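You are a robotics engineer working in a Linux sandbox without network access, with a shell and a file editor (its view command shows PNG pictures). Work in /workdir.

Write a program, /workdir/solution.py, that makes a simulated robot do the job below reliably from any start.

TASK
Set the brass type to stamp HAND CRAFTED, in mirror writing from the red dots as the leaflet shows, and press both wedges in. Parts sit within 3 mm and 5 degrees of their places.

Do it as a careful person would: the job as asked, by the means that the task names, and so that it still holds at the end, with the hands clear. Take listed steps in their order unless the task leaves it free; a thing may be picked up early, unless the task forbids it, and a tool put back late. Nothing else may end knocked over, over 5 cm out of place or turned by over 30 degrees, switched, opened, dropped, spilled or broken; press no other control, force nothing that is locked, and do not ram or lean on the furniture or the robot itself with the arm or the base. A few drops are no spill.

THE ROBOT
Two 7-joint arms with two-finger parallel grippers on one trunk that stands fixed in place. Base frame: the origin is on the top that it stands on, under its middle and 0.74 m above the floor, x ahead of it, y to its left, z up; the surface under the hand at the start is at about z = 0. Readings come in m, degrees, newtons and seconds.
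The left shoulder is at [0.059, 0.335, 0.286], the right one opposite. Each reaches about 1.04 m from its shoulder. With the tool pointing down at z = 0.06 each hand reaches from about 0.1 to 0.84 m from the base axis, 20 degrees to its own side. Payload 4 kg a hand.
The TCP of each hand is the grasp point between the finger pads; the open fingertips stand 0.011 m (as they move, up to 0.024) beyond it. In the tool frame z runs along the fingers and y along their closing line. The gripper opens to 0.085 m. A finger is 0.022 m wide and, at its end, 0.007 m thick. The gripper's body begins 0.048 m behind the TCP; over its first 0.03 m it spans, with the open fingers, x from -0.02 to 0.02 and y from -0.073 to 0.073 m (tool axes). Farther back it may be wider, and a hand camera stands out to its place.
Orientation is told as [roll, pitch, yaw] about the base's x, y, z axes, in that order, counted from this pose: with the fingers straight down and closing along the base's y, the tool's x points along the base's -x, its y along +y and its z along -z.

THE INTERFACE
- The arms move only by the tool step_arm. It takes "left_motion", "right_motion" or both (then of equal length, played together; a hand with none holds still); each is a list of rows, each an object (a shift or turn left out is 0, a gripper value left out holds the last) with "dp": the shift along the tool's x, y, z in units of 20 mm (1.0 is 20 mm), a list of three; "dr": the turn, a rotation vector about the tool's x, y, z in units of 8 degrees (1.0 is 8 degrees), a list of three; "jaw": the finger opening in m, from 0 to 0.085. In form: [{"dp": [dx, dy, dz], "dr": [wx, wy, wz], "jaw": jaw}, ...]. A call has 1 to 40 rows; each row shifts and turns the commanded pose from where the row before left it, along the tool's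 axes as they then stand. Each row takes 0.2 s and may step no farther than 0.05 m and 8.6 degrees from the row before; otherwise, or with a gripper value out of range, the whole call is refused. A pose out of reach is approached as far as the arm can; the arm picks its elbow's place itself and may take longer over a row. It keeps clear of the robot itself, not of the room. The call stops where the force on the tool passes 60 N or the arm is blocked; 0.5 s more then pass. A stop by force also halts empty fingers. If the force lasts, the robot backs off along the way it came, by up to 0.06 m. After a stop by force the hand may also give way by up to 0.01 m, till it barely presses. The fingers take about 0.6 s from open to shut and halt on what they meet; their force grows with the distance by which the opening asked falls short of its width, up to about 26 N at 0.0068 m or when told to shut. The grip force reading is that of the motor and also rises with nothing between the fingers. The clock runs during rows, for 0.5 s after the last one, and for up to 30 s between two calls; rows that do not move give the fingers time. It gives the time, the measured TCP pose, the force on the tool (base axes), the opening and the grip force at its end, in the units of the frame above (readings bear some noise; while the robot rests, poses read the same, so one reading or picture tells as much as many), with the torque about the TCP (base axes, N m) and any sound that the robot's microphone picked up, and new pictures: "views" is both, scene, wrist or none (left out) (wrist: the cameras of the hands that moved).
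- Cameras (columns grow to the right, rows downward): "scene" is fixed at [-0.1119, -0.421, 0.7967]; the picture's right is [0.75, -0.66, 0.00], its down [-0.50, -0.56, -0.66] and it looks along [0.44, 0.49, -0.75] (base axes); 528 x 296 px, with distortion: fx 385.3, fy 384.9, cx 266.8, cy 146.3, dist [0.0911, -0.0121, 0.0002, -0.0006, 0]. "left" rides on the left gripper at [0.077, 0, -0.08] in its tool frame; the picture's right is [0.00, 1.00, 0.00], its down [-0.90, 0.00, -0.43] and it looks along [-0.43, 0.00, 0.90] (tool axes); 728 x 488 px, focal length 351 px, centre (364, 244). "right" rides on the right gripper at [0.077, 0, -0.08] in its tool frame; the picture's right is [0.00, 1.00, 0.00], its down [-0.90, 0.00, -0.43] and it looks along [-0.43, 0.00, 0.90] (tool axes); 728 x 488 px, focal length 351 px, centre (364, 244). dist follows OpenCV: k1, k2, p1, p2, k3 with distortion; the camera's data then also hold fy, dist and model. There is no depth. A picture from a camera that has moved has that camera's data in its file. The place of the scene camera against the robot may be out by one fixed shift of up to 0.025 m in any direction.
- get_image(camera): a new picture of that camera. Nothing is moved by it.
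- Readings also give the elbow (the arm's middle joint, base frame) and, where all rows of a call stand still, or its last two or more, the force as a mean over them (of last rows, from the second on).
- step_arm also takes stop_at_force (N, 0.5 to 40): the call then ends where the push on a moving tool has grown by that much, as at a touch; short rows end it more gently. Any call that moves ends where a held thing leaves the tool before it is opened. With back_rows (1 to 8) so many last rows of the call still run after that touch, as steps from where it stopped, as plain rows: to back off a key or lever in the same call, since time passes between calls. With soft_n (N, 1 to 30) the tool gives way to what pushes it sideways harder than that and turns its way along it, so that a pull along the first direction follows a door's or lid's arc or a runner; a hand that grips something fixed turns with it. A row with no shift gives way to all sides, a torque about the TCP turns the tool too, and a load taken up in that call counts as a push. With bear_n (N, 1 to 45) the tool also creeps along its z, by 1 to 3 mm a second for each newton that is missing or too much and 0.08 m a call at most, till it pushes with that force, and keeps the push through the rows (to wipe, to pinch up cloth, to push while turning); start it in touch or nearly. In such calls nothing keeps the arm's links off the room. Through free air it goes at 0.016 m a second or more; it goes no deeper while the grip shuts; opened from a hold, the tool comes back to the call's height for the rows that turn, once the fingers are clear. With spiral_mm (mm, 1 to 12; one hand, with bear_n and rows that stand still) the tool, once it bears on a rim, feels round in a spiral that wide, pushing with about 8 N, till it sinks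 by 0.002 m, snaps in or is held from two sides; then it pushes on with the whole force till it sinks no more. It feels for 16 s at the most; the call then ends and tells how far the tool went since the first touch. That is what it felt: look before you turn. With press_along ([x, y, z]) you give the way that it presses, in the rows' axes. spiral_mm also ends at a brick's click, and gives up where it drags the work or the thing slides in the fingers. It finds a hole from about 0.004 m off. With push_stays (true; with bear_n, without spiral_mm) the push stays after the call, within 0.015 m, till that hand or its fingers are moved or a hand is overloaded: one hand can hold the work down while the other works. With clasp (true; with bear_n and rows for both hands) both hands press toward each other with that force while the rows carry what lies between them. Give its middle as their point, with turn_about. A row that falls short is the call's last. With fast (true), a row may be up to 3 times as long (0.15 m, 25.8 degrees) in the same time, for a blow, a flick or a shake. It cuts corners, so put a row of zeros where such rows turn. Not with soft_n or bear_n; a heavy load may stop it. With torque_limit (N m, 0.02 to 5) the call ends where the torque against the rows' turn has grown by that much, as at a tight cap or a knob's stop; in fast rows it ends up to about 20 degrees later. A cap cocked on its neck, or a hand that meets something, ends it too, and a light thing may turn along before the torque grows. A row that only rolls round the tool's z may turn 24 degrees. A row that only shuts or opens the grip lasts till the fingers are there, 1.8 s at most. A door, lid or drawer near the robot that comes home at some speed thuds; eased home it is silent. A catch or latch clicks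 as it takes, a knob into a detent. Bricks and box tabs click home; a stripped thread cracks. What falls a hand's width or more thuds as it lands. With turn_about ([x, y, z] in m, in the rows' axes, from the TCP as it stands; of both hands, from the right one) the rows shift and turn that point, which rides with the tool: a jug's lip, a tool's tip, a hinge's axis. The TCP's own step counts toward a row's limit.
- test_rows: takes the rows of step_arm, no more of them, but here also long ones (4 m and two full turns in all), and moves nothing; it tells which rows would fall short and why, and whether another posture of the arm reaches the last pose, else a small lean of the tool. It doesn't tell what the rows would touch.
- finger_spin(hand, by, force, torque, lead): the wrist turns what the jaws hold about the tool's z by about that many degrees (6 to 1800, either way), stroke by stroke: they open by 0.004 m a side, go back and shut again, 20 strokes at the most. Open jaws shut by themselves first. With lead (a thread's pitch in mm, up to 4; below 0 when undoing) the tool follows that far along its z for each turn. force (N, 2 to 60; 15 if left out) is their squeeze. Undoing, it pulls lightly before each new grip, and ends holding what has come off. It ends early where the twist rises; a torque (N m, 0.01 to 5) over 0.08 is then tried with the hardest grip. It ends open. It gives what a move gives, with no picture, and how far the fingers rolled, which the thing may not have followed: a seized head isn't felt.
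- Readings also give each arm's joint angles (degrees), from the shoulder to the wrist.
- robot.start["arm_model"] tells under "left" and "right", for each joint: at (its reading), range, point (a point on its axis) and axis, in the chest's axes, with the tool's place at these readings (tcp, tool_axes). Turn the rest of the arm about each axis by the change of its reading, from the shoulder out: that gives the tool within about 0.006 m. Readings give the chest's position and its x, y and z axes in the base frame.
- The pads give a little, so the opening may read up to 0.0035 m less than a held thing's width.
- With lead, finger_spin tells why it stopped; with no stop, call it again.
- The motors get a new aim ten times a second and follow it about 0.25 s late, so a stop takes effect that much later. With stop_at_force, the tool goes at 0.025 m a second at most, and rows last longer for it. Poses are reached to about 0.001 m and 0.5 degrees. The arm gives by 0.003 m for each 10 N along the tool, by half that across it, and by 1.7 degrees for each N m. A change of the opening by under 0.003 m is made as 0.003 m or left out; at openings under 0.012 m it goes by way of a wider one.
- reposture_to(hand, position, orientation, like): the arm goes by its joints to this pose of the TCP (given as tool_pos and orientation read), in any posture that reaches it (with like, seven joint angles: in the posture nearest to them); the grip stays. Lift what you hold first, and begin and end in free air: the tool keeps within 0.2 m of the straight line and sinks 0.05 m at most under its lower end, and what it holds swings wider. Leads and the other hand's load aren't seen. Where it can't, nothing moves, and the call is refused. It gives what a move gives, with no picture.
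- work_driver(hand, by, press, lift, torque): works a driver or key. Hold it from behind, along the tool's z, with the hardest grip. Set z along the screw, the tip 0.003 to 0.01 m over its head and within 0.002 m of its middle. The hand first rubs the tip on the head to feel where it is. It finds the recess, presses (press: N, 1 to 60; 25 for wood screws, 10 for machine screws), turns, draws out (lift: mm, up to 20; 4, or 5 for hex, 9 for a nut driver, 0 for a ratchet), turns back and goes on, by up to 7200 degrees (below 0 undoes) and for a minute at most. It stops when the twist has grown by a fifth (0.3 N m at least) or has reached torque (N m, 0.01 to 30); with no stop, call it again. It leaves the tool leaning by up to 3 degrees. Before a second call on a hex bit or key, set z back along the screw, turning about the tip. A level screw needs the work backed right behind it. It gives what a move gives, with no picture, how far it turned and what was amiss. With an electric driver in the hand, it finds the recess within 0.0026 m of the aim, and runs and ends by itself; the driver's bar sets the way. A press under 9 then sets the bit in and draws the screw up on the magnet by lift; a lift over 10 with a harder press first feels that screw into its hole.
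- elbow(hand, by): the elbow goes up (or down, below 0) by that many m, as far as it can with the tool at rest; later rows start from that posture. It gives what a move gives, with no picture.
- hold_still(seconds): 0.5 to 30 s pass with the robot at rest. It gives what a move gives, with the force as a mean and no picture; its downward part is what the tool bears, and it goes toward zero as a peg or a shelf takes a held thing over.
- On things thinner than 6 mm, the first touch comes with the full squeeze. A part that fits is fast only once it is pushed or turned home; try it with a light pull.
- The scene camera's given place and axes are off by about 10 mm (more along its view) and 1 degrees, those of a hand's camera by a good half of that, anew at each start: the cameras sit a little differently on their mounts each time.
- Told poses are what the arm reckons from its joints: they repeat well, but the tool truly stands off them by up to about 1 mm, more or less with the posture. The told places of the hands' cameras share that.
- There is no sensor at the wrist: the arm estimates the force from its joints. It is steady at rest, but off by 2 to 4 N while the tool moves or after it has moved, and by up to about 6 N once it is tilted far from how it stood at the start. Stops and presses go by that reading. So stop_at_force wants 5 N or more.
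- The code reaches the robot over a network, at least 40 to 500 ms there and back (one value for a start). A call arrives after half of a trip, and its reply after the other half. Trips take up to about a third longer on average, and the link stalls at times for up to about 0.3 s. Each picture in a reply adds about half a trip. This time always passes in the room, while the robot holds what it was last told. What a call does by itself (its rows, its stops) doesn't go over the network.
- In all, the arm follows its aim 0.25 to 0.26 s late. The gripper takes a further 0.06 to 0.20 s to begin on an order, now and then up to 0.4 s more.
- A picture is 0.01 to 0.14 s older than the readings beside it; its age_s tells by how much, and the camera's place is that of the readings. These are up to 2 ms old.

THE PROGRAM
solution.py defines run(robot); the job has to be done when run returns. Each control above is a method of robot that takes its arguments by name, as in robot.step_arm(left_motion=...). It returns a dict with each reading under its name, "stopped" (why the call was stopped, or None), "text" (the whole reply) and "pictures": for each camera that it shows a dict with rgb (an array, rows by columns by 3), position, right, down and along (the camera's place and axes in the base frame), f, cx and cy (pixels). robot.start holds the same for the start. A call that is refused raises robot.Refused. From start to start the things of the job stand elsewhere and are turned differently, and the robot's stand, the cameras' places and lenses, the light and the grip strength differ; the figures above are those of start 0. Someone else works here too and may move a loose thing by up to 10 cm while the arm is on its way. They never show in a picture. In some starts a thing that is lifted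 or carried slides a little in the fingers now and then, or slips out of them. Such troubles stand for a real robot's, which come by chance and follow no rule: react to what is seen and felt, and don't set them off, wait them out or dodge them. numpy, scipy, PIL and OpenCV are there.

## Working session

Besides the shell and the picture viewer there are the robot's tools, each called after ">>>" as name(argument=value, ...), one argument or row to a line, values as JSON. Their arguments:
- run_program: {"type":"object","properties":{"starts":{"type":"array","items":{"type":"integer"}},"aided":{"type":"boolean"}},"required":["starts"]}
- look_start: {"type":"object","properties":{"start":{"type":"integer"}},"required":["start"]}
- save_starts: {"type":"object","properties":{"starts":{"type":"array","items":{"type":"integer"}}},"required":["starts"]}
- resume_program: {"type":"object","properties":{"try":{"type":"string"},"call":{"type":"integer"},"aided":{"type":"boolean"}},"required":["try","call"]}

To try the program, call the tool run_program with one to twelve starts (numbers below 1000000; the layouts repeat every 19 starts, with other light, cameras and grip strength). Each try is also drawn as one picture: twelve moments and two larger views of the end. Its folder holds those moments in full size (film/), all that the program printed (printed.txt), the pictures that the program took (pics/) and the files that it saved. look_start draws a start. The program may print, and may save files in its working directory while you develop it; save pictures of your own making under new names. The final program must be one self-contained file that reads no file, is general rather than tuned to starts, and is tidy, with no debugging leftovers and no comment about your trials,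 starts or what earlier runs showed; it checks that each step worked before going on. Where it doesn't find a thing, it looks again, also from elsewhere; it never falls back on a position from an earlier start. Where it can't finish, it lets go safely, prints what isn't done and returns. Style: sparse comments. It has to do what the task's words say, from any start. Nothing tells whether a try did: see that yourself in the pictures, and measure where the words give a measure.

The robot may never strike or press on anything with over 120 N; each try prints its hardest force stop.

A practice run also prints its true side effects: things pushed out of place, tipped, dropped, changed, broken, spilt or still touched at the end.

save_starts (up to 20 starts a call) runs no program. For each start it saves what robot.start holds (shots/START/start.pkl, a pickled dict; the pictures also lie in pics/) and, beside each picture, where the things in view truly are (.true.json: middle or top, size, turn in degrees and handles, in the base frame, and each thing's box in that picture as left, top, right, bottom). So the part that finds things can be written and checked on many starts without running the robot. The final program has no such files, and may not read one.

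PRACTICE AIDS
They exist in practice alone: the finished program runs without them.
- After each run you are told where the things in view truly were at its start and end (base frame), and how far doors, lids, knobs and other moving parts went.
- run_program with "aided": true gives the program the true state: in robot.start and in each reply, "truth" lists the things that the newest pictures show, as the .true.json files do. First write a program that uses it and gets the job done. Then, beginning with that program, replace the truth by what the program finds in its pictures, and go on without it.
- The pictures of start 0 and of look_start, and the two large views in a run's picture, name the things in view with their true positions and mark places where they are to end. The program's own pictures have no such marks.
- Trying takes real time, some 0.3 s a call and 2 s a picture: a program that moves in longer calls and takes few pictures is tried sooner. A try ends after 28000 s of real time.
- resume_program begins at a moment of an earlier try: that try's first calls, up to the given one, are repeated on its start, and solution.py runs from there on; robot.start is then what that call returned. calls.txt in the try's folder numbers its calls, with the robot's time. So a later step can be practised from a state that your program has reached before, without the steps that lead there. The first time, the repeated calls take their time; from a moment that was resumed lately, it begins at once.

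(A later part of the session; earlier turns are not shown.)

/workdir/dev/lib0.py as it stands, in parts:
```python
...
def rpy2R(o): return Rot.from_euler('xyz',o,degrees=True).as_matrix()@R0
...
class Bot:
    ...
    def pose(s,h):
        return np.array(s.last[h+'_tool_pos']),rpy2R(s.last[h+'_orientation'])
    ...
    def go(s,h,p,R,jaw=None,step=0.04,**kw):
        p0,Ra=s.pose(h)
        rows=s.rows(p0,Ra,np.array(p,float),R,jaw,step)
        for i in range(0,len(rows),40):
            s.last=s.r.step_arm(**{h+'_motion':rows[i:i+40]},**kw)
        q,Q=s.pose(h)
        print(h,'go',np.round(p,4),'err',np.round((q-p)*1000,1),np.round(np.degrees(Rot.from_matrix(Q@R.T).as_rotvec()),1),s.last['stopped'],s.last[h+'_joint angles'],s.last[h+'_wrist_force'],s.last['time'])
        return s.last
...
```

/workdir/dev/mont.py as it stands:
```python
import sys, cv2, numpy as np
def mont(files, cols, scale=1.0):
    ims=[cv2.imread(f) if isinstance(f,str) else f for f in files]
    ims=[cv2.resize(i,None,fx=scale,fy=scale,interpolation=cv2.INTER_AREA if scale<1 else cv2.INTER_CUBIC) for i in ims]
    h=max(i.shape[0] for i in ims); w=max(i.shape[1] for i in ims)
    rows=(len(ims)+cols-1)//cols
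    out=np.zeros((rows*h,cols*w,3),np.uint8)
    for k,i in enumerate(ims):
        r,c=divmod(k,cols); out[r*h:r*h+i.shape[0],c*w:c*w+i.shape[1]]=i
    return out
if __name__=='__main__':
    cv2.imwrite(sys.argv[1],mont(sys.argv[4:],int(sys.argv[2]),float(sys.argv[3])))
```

```bash
cd /workdir; ls runs/002_start0 runs/002_start0/*/ | head -100; cat runs/002_start0/printed.txt | head -5; cat runs/002_start0/calls.txt | head
```

```text
runs/002_start0:
calls.txt
film
film.png
pics
printed.txt
snap_001.pkl
snap_002.pkl
snap_003.pkl
snap_004.pkl
snap_005.pkl
snap_006.pkl
snap_007.pkl
snap_008.pkl
snap_009.pkl
snap_010.pkl
snap_011.pkl
snap_012.pkl
snap_013.pkl
snap_014.pkl
snap_015.pkl
solution.py

runs/002_start0/film/:
00_0s.png
01_5s.png
02_5s.png
03_11s.png
04_17s.png
05_17s.png
06_23s.png
07_23s.png
08_29s.png
09_35s.png
10_35s.png
11_36s.png

runs/002_start0/pics/:
000_left.json
000_left.png
000_right.json
000_right.png
000_scene.json
000_scene.png
003_left.json
003_left.png
006_left.json
006_left.png
008_left.json
008_left.png
010_left.json
010_left.png
013_left.json
013_left.png
015_left.json
015_left.png
019_left.json
019_left.png
021_left.json
021_left.png
023_left.json
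023_left.png
025_left.json
025_left.png
028_left.json
028_left.png
031_right.json
031_right.png
034_right.json
034_right.png
036_right.json
036_right.png
039_right.json
039_right.png
['Refused', 'start']
right go [ 0.35 -0.35  0.25] err [-0.9  0.2 -0.2] [ 0.  -0.1  0. ] None [-74.0, 13.1, -80.5, 114.8, 14.5, 63.6, 167.2] [1.9, 0.1, 0.1] 1.9
left go [0.42 0.06 0.27] err [-0.6 -0.5 -0.2] [0.1 0.  0.1] None [34.7, 10.9, -21.1, 110.9, 39.6, 47.8, 100.6] [0.3, -1.2, -3.0] 3.4
left go [ 0.42 -0.04  0.27] err [0.5 1.6 0.3] [ 0.  -0.1  0. ] None [44.3, 21.6, -22.7, 96.7, 43.1, 57.2, 93.1] [-1.2, 0.1, -2.0] 5.4
left go [ 0.42 -0.14  0.27] err [-0.2 -1.6  0.2] [0.  0.1 0. ] None [53.2, 33.4, -22.6, 77.9, 44.7, 67.1, 91.9] [0.5, 0.1, 0.2] 6.7
1 1.9 s step_arm
2 3.4 s step_arm
3 3.4 s get_image
4 5.4 s step_arm
5 5.5 s get_image
6 6.7 s step_arm
7 6.7 s get_image
8 9.3 s step_arm
9 9.4 s get_image
10 11.3 s step_arm
```

View /workdir/runs/002_start0/film.png

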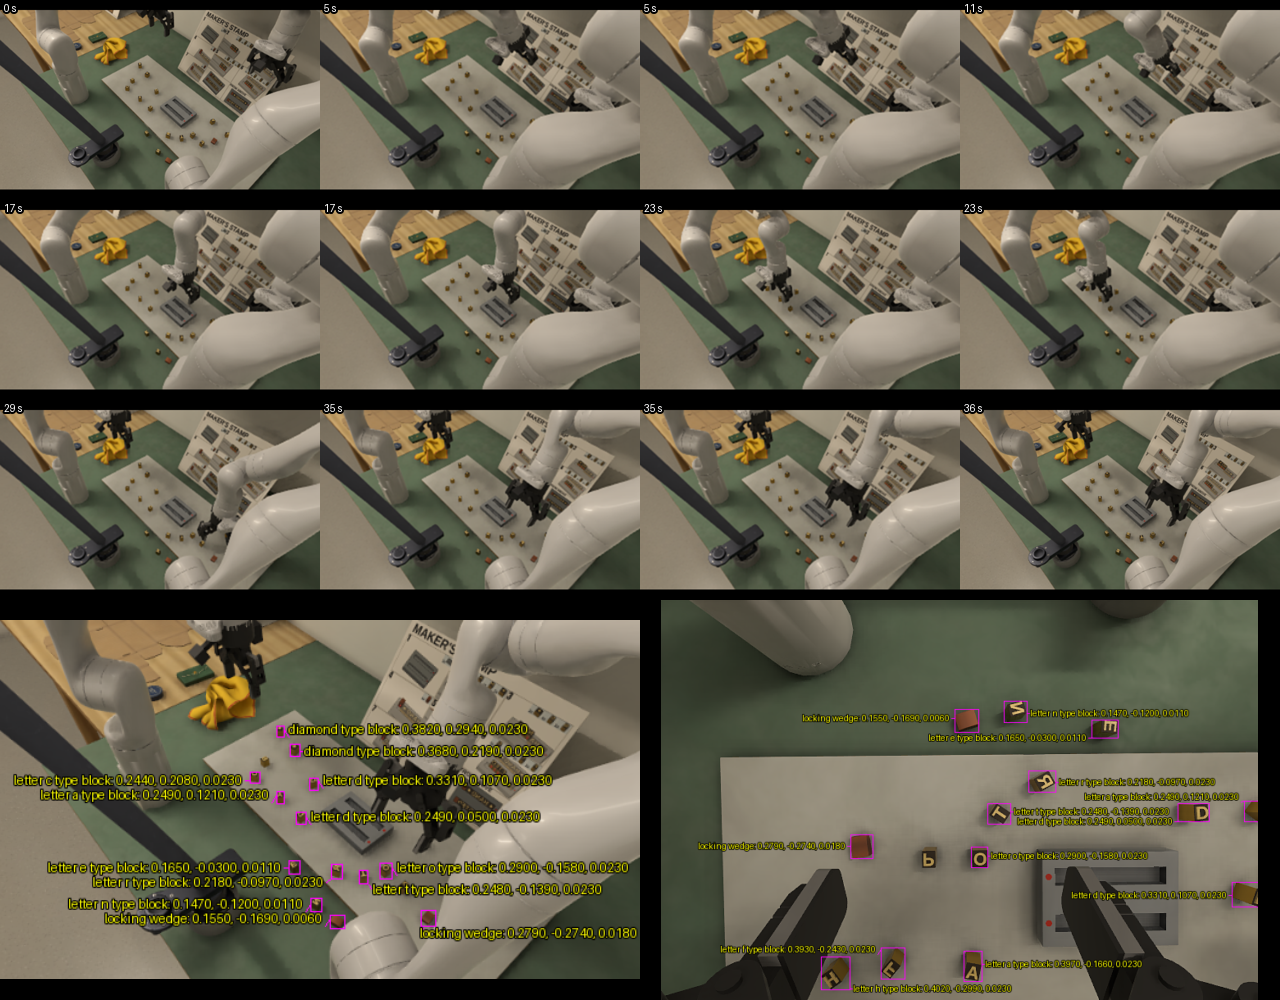

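```bash
cd /workdir; python3 - <<'E'
import cv2,sys
sys.path.insert(0,'dev')
from mont import mont
P='runs/002_start0/pics/'
ims=[cv2.rotate(cv2.imread(P+f'{n}_left.png'),cv2.ROTATE_180) for n in ('003','006','008','010','013','015')]
ims=[cv2.convertScaleAbs(i,alpha=1.5) for i in ims]
cv2.imwrite('dev/m.png',mont(ims,2,1.2))
E
```

```text
(no output)
```

View /workdir/dev/m.png

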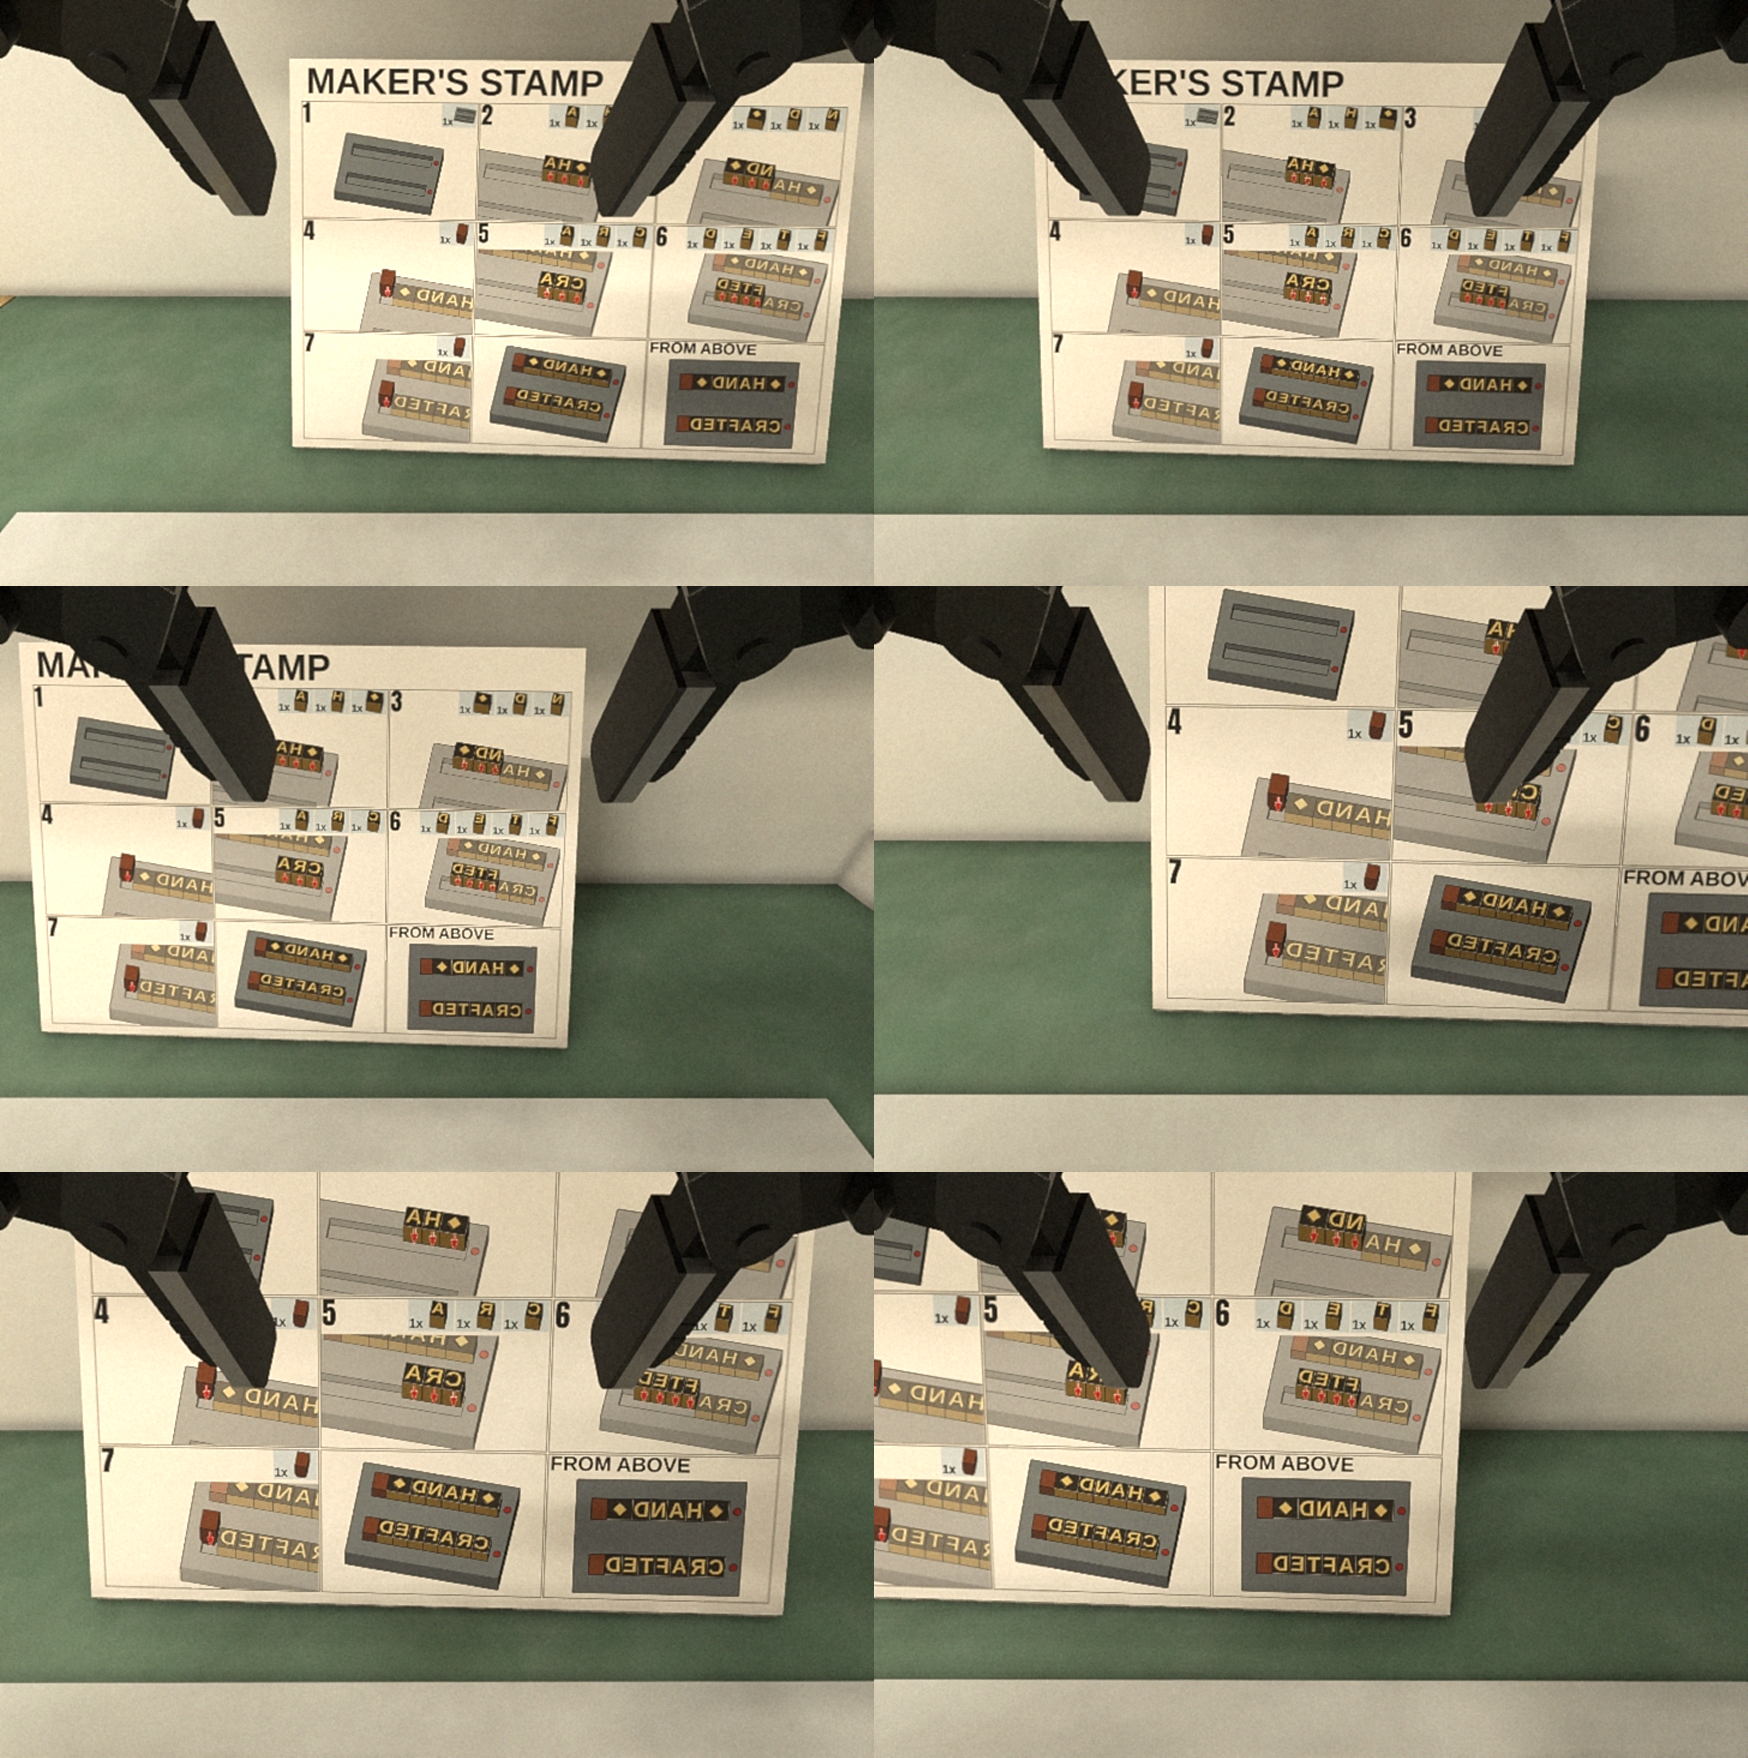

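```bash
cd /workdir; python3 - <<'E'
import cv2,sys
sys.path.insert(0,'dev')
from mont import mont
P='runs/002_start0/pics/'
ims=[cv2.imread(P+f'{n}.png') for n in ('019_left','021_left','023_left','025_left','028_left','031_right','034_right','036_right')]
ims=[cv2.convertScaleAbs(i,alpha=1.5) for i in ims]
cv2.imwrite('dev/m.png',mont(ims,2,1.0))
E
```

```text
(no output)
```

View /workdir/dev/m.png

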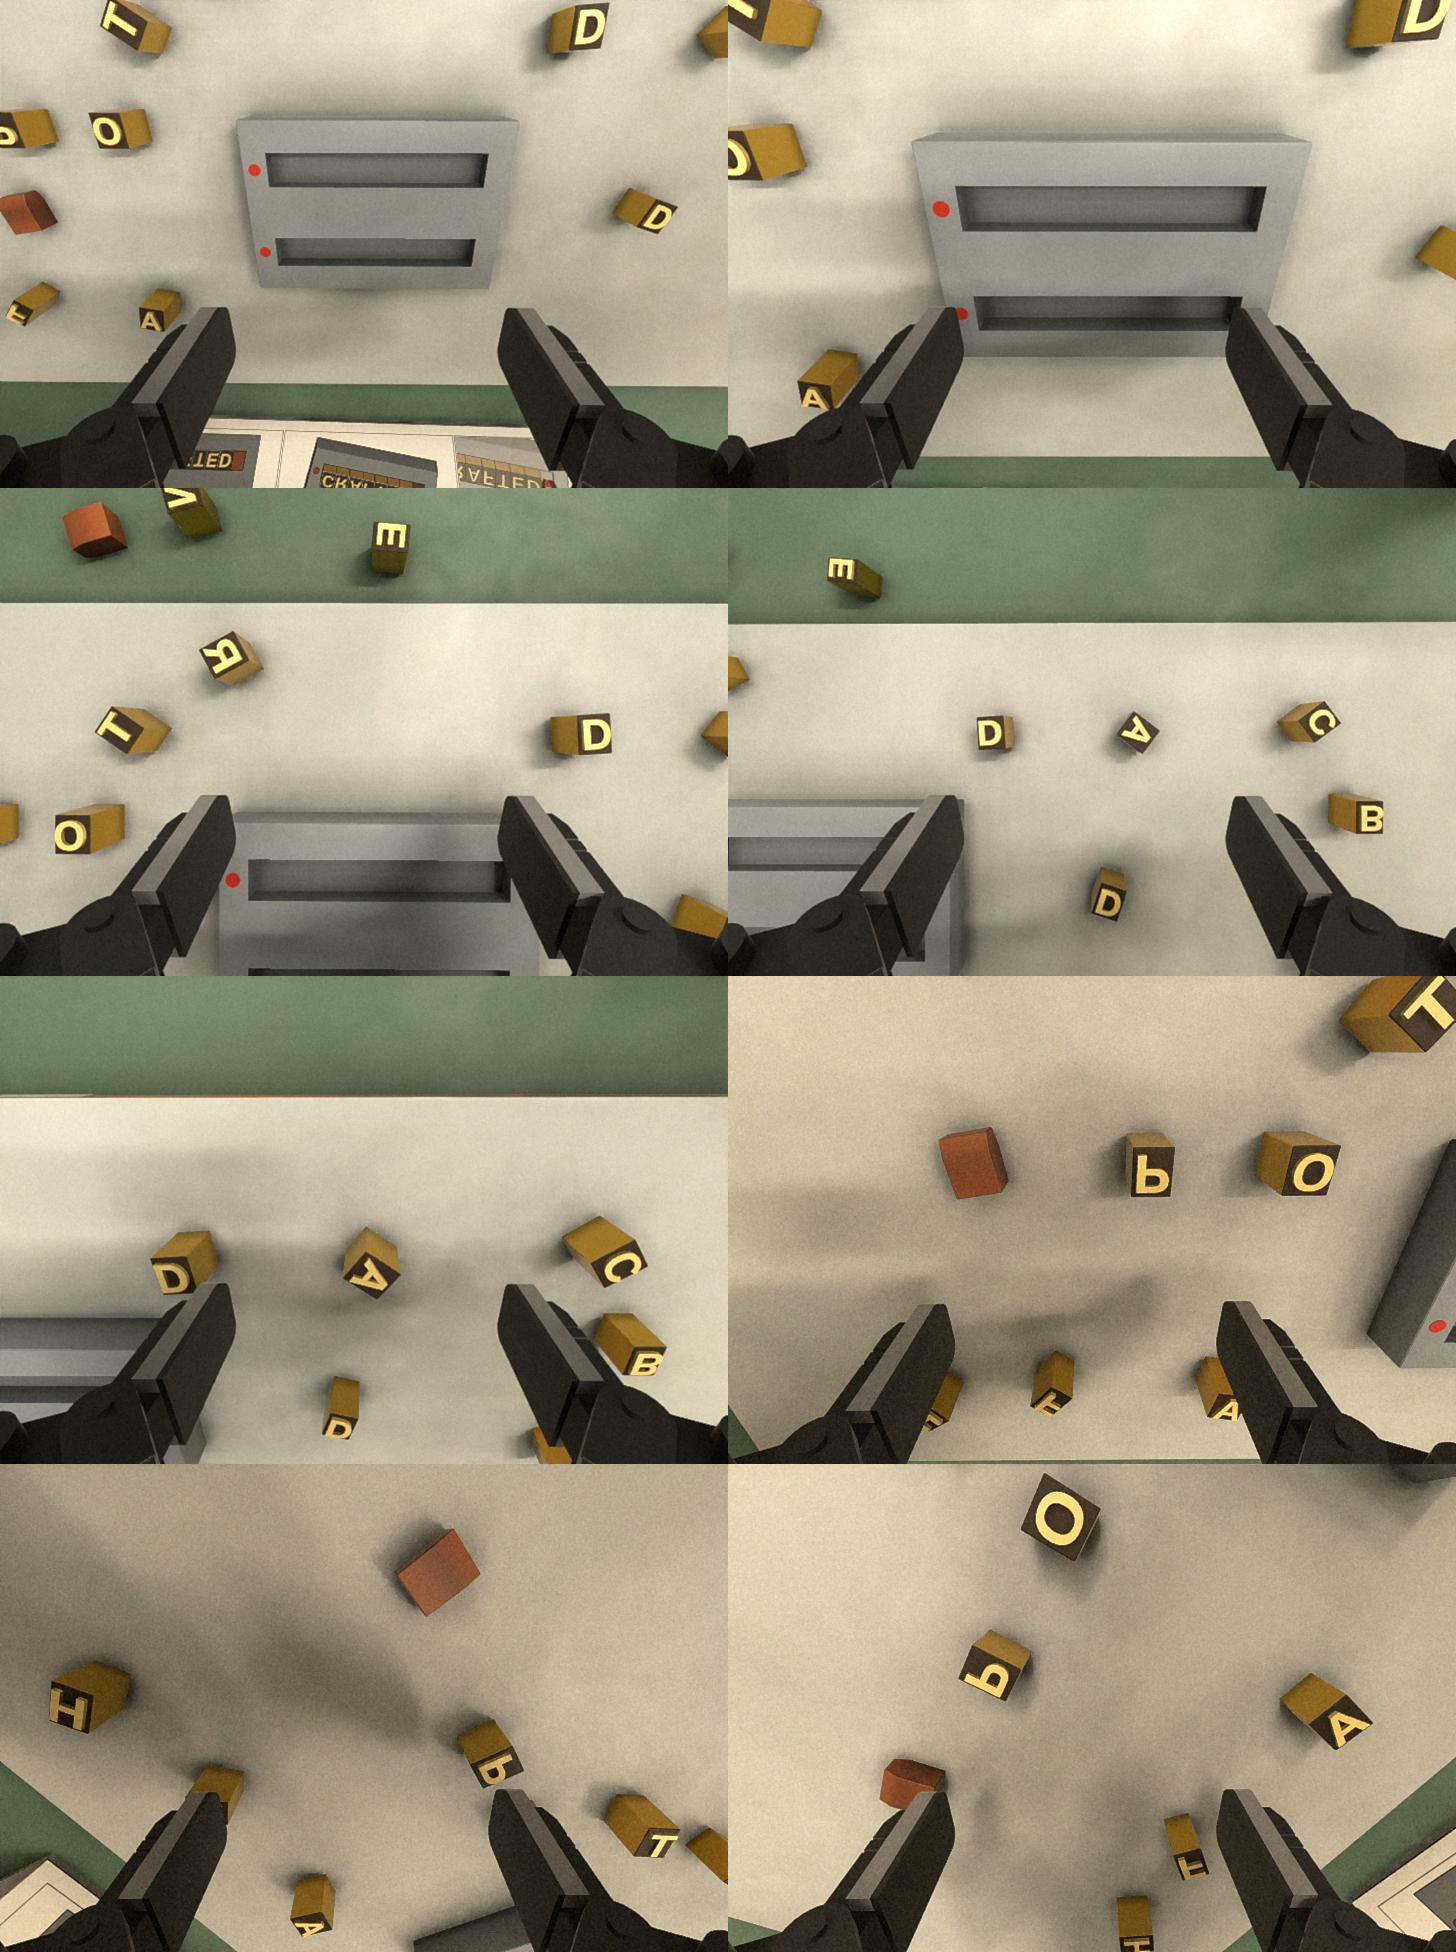

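```bash
cd /workdir; python3 - <<'E'
import cv2,sys,pickle
sys.path.insert(0,'dev')
from mont import mont
P='runs/002_start0/pics/'
def crop(n,x,y,r=60):
    i=cv2.imread(P+n+'.png'); i=cv2.copyMakeBorder(i,r,r,r,r,0)
    return cv2.convertScaleAbs(i[y:y+2*r,x:x+2*r],alpha=1.7)
ims=[crop('031_right',245,187),crop('034_right',438,108),crop('036_right',185,320),crop('023_left',95,42),crop('019_left',27,212),crop('031_right',570,187),crop('036_right',332,55),crop('034_right',90,232),
crop('015_left',728-(1080-874)*10//12-30,488-(1490-1172)*10//12),crop('013_left',728-205*10//12,488-(1385-1172)*10//12),crop('013_left',728-302*10//12,488-(1465-1172)*10//12),crop('013_left',728-205*10//12,488-(1535-1172)*10//12)]
cv2.imwrite('dev/m.png',mont(ims,4,3.3))
import glob
seen={}
for f in sorted(glob.glob('runs/002_start0/snap*.pkl')):
    r=pickle.load(open(f,'rb'))
    t=r['truth']
    print(f,type(t),len(t),[x['name'][:8] for x in t if 'box' in x])
    for x in t:
        if not x['name'].startswith(('letter','diam')) or x['name'][7] in 'obp': seen[x['name']]=x
for k,v in seen.items(): print(v)
print(r['truth'][0], r['taken'])
E
grep -h -o '{"name": "type h[^}]*}' shots/*/pics/*.true.json | sort -u; grep -h -o '"name": "[^"]*"' shots/*/pics/*scene.true.json | sort | uniq -c
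```

```text
runs/002_start0/snap_001.pkl <class 'list'> 16 []
runs/002_start0/snap_002.pkl <class 'list'> 16 []
runs/002_start0/snap_003.pkl <class 'list'> 16 []
runs/002_start0/snap_004.pkl <class 'list'> 16 []
runs/002_start0/snap_005.pkl <class 'list'> 16 []
runs/002_start0/snap_006.pkl <class 'list'> 16 []
runs/002_start0/snap_007.pkl <class 'list'> 16 []
runs/002_start0/snap_008.pkl <class 'list'> 16 []
runs/002_start0/snap_009.pkl <class 'list'> 16 []
runs/002_start0/snap_010.pkl <class 'list'> 16 []
runs/002_start0/snap_011.pkl <class 'list'> 16 []
runs/002_start0/snap_012.pkl <class 'list'> 16 []
runs/002_start0/snap_013.pkl <class 'list'> 16 []
runs/002_start0/snap_014.pkl <class 'list'> 16 []
runs/002_start0/snap_015.pkl <class 'list'> 16 []
{'name': 'locking wedge', 'centre': [0.155, -0.169, 0.006], 'size': [0.012, 0.016, 0.021], 'yaw': -73.0, 'tilt': 90, 'foot_top_z': [0.0, 0.012]}
{'name': 'letter p type block', 'centre': [0.29, -0.206, 0.023], 'size': [0.012, 0.016, 0.022], 'yaw': -90.0, 'tilt': 0, 'foot_top_z': [0.012, 0.034]}
{'name': 'type holder', 'centre': [0.33, -0.035, 0.022], 'size': [0.129, 0.09, 0.02], 'yaw': -90.0, 'tilt': 0, 'foot_top_z': [0.012, 0.032]}
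{'name': 'type leaflet', 'centre': [0.616, -0.04, 0.133], 'size': [0.42, 0.193, 0.265], 'yaw': -92.0, 'tilt': 0, 'foot_top_z': [0.0, 0.265]}
{'name': 'letter b type block', 'centre': [0.29, 0.232, 0.023], 'size': [0.013, 0.016, 0.022], 'yaw': -90.0, 'tilt': 0, 'foot_top_z': [0.012, 0.034]}
{'name': 'letter o type block', 'centre': [0.29, -0.158, 0.023], 'size': [0.014, 0.016, 0.022], 'yaw': -90.0, 'tilt': 0, 'foot_top_z': [0.012, 0.034]}
{'name': 'diamond type block', 'centre': [0.368, 0.219, 0.023], 'size': [0.019, 0.016, 0.022], 'yaw': 14.0, 'tilt': 0, 'foot_top_z': [0.012, 0.034]} 
{"name": "type holder", "centre": [0.33, 0.015, 0.022], "size": [0.129, 0.09, 0.02], "yaw": -90.0, "tilt": 0, "foot_top_z": [0.012, 0.032], "box": [276, 113, 328, 161]}
{"name": "type holder", "centre": [0.33, 0.015, 0.022], "size": [0.129, 0.09, 0.02], "yaw": -90.0, "tilt": 0, "foot_top_z": [0.012, 0.032], "box": [93, 0, 275, 107]}
{"name": "type holder", "centre": [0.33, 0.015, 0.022], "size": [0.129, 0.09, 0.02], "yaw": -90.0, "tilt": 0, "foot_top_z": [0.012, 0.032]}
{"name": "type holder", "centre": [0.38, -0.085, 0.022], "size": [0.129, 0.09, 0.02], "yaw": -90.0, "tilt": 0, "foot_top_z": [0.012, 0.032], "box": [138, 118, 272, 200]}
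{"name": "type holder", "centre": [0.38, -0.085, 0.022], "size": [0.129, 0.09, 0.02], "yaw": -90.0, "tilt": 0, "foot_top_z": [0.012, 0.032], "box": [270, 116, 310, 145]}
{"name": "type holder", "centre": [0.38, -0.085, 0.022], "size": [0.129, 0.09, 0.02], "yaw": -90.0, "tilt": 0, "foot_top_z": [0.012, 0.032], "box": [381, 66, 542, 175]}
     38 "name": "diamond type block"
     38 "name": "letter a type block"
      4 "name": "letter b type block"
     19 "name": "letter c type block"
     38 "name": "letter d type block"
     19 "name": "letter e type block"
     18 "name": "letter f type block"
     18 "name": "letter h type block"
     19 "name": "letter n type block"
      5 "name": "letter o type block"
      2 "name": "letter p type block"
     19 "name": "letter r type block"
     19 "name": "letter t type block"
     38 "name": "locking wedge"
      2 "name": "type holder"
      8 "name": "type leaflet"
```

View /workdir/dev/m.png

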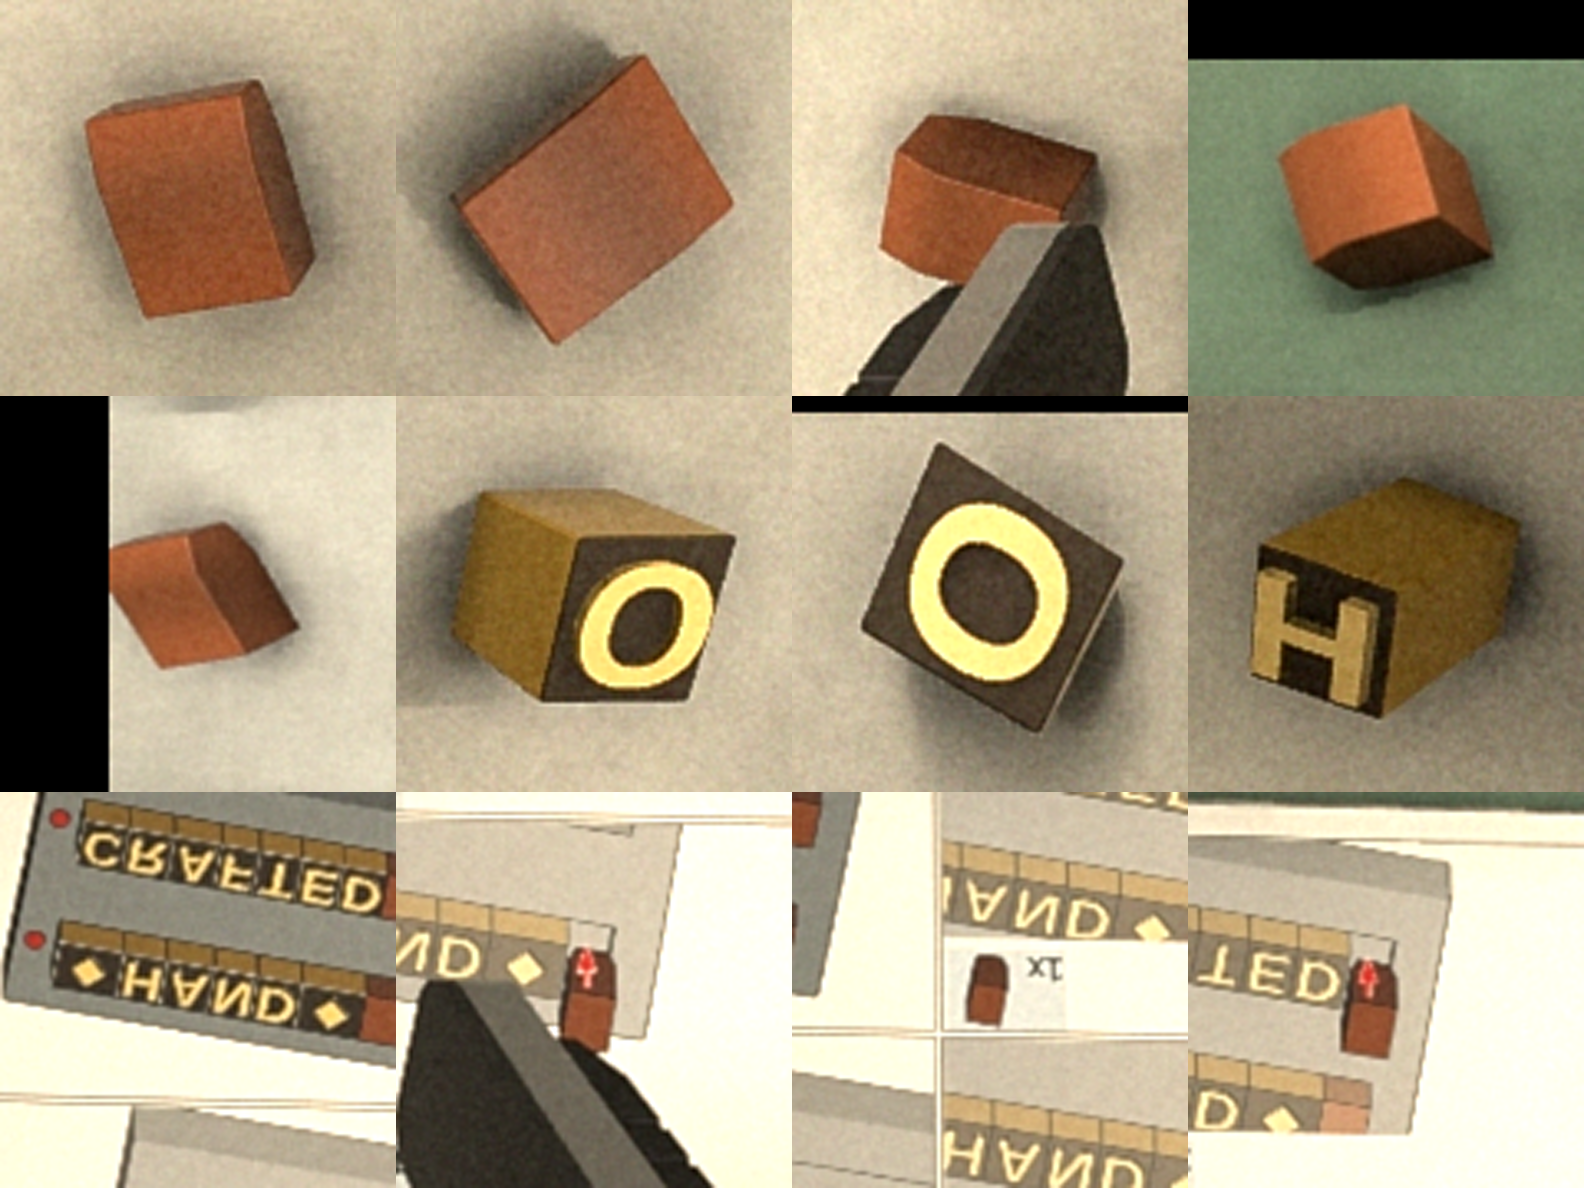

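```bash
cd /workdir; cat dev/lib0.py > solution.py; cat >> solution.py <<'E'
def run(robot):
    b=Bot(robot)
    b.go('right',[0.35,-0.35,0.25],rpy2R([0,0,0]))
    h='left'
    b.go(h,[0.33,-0.035,0.10],rpy2R([0,0,90]),jaw=0.03)
    def st(rows,tag,**kw):
        p0,R0_=b.pose(h)
        b.last=robot.step_arm(left_motion=rows,**kw)
        p,R=b.pose(h)
        print(tag,'dp tool mm',np.round(R0_.T@(p-p0)*1000,1),'pos',b.last['left_tool_pos'],b.last['left_orientation'],b.last['left_wrist_force'],b.last['left_opening'],b.last['time'])
    for i in range(3): st([{}],'zero')
    for i in range(8): st([{'dp':[0,0.2/20,0]}],'y+0.2')
    for i in range(8): st([{'dp':[0,-0.2/20,0]}],'y-0.2')
    for i in range(3): st([{'dp':[0,1/20,0]}],'y+1')
    for i in range(3): st([{'dp':[0,-1/20,0]}],'y-1')
    for i in range(3): st([{'dp':[1/20,0,0]}],'x+1')
    for i in range(3): st([{'dp':[-1/20,0,0]}],'x-1')
    for i in range(4): st([{'dp':[0,0,5/20]}],'z+5')
    st([{}]*5,'zero5')
    st([{}]*5,'zero5')
    for i in range(4): st([{'dp':[0,0,-5/20]}],'z-5')
    for i in range(3): st([{'dr':[0,0,0.3/8]}],'rz.3')
    for i in range(3): st([{'dr':[0.3/8,0,0]}],'rx.3')
    print(b.last['text'])
    print(robot.test_rows(left_motion=[{'dp':[0,0,-1]}]))
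    print(robot.test_rows(left_motion=[{'dp':[0,-15,0]}]))
    print(robot.test_rows(left_motion=[{'dp':[0,0,0],'dr':[0,0,20]}]))
    print(robot.test_rows(left_motion=[{'dp':[0,0,0],'dr':[0,0,-20]}]))
    print(robot.test_rows(left_motion=[{'dp':[0,0,0],'dr':[0,0,-40]}]))
E
```

```text
(no output)
```

>>> run_program(
  starts=[0],
)

```text
start 0: the program ran to its end; ended at 43 s after 54 calls; force stops 0; side effects: none; picture: runs/003_start0/film.png
truly, at the start (base frame, m): diamond type block middle [0.368, 0.219, 0.023], turned 14.0 degrees; letter h type block middle [0.402, -0.299, 0.023], turned 125.0 degrees; letter a type block middle [0.249, 0.121, 0.023], turned -37.0 degrees; letter n type block middle [0.147, -0.12, 0.011], turned 15.0 degrees; letter d type block middle [0.331, 0.107, 0.023], turned -108.0 degrees; diamond type block middle [0.382, 0.294, 0.023], turned 57.0 degrees; letter c type block middle [0.244, 0.208, 0.023], turned -143.0 degrees; letter r type block middle [0.218, -0.097, 0.023], turned 29.0 degrees; letter a type block middle [0.397, -0.166, 0.023], turned 79.0 degrees; letter f type block middle [0.393, -0.243, 0.023], turned -130.0 degrees; letter t type block middle [0.248, -0.139, 0.023], turned 146.0 degrees; letter e type block middle [0.165, -0.03, 0.011], turned 175.0 degrees; letter d type block middle [0.249, 0.05, 0.023], turned -86.0 degrees; locking wedge middle [0.335, -0.227, 0.018], turned -170.0 degrees; locking wedge middle [0.155, -0.169, 0.006], turned -73.0 degrees; type leaflet middle [0.616, -0.04, 0.133], turned -92.0 degrees
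truly, at the end (base frame, m): diamond type block middle [0.368, 0.219, 0.023], turned 14.0 degrees; letter h type block middle [0.402, -0.299, 0.023], turned 125.0 degrees; letter a type block middle [0.249, 0.121, 0.023], turned -37.0 degrees; letter n type block middle [0.147, -0.12, 0.011], turned 15.0 degrees; letter d type block middle [0.331, 0.107, 0.023], turned -108.0 degrees; diamond type block middle [0.382, 0.294, 0.023], turned 57.0 degrees; letter c type block middle [0.244, 0.208, 0.023], turned -143.0 degrees; letter r type block middle [0.218, -0.097, 0.023], turned 29.0 degrees; letter a type block middle [0.397, -0.166, 0.023], turned 79.0 degrees; letter f type block middle [0.393, -0.243, 0.023], turned -130.0 degrees; letter t type block middle [0.248, -0.139, 0.023], turned 146.0 degrees; letter e type block middle [0.165, -0.03, 0.011], turned 175.0 degrees; letter d type block middle [0.249, 0.05, 0.023], turned -86.0 degrees; locking wedge middle [0.335, -0.227, 0.018], turned -170.0 degrees; locking wedge middle [0.155, -0.169, 0.006], turned -73.0 degrees; type holder middle [0.33, -0.035, 0.022], turned -90.0 degrees
] pos [0.33, -0.0354, 0.0901] [-0.1, 0.0, 89.9] [-1.2, 0.6, -2.2] 0.0301 36.5
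z-5 dp tool mm [-0.5  0.5 -5.2] pos [0.3295, -0.0349, 0.0953] [-0.1, 0.0, 89.9] [-0.9, 0.0, -2.7] 0.0301 37.3
z-5 dp tool mm [ 0.1 -0.2 -4. ] pos [0.3297, -0.035, 0.0993] [-0.1, 0.0, 89.9] [-1.0, -1.3, -3.2] 0.0301 38.1
rz.3 dp tool mm [ 0.3 -0.  -0.2] pos [0.3297, -0.0353, 0.0995] [-0.1, 0.0, 89.9] [-0.6, -1.9, -3.2] 0.0301 38.9
rz.3 dp tool mm [-0.1 -0.1  0. ] pos [0.3298, -0.0352, 0.0995] [-0.1, 0.0, 89.4] [-0.9, -2.2, -3.4] 0.0301 39.6
rz.3 dp tool mm [-0.  -0.1  0. ] pos [0.3299, -0.0352, 0.0995] [-0.1, 0.0, 88.9] [-1.1, -2.2, -3.3] 0.0301 40.4
rx.3 dp tool mm [0.1 0.2 0.1] pos [0.3297, -0.0353, 0.0994] [-0.1, 0.0, 88.9] [-1.1, -2.1, -3.3] 0.0301 41.2
rx.3 dp tool mm [-0.3  0.2  0.2] pos [0.3295, -0.035, 0.0992] [-0.7, -0.1, 88.9] [-0.4, -1.6, -3.6] 0.0301 42.0
rx.3 dp tool mm [ 0.3 -0.1 -0.2] pos [0.3296, -0.0353, 0.0994] [-0.8, -0.1, 88.9] [-0.4, -1.5, -3.6] 0.0301 42.8
time: 42.8
left_tool_pos: [0.3296, -0.0353, 0.0994]
left_orientation: [-0.8, -0.1, 88.9]
left_wrist_force: [-0.4, -1.5, -3.6]
left_torque: [0.05, 0.05, 0.11]
left_opening: 0.0301
left_grip_force: 0.1
left_joint angles: [45.9, 34.6, -11.7, 102.0, 10.5, 44.1, 27.9]
left_elbow: [0.2291, 0.1631, 0.6331]
right_tool_pos: [0.3499, -0.3499, 0.25]
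right_orientation: [0.0, 0.0, 0.0]
right_wrist_force: [1.8, 0.0, -0.1]
right_torque: [0.1, 0.21, -0.03]
right_opening: 0.0851
right_grip_force: 0.1
right_joint angles: [-73.3, 13.4, -80.1, 114.6, 14.7, 63.9, 166.9]
right_elbow: [0.076, -0.4201, 0.697]
left joints allow a turn about the tool's z of: [190.0, -270.0]
chest position: [-0.0, 0.0, 0.286]
chest axes: [[1.0, 0.0, 0.0], [0.0, 1.0, 0.0], [0.0, 0.0, 1.0]]
{'stopped': None, 'text': 'every row is in reach', 'every row is in reach': '', 'pictures': {}}
{'stopped': None, 'text': 'every row is in reach', 'every row is in reach': '', 'pictures': {}}
{'stopped': None, 'text': 'every row is in reach', 'every row is in reach': '', 'pictures': {}}
{'stopped': None, 'text': 'every row is in reach', 'every row is in reach': '', 'pictures': {}}
{'stopped': None, 'text': 'left hand would fall short: row 1 (row 1: joint 6, 7 at its end (1 is at the shoulder); short by 0.0 m and 42.0 degrees; another posture of the arm reaches the last pose)', 'left hand would fall short': 'row 1 (row 1: joint 6, 7 at its end (1 is at the shoulder); short by 0.0 m and 42.0 degrees; another posture of the arm reaches the last pose)', 'pictures': {}}
```

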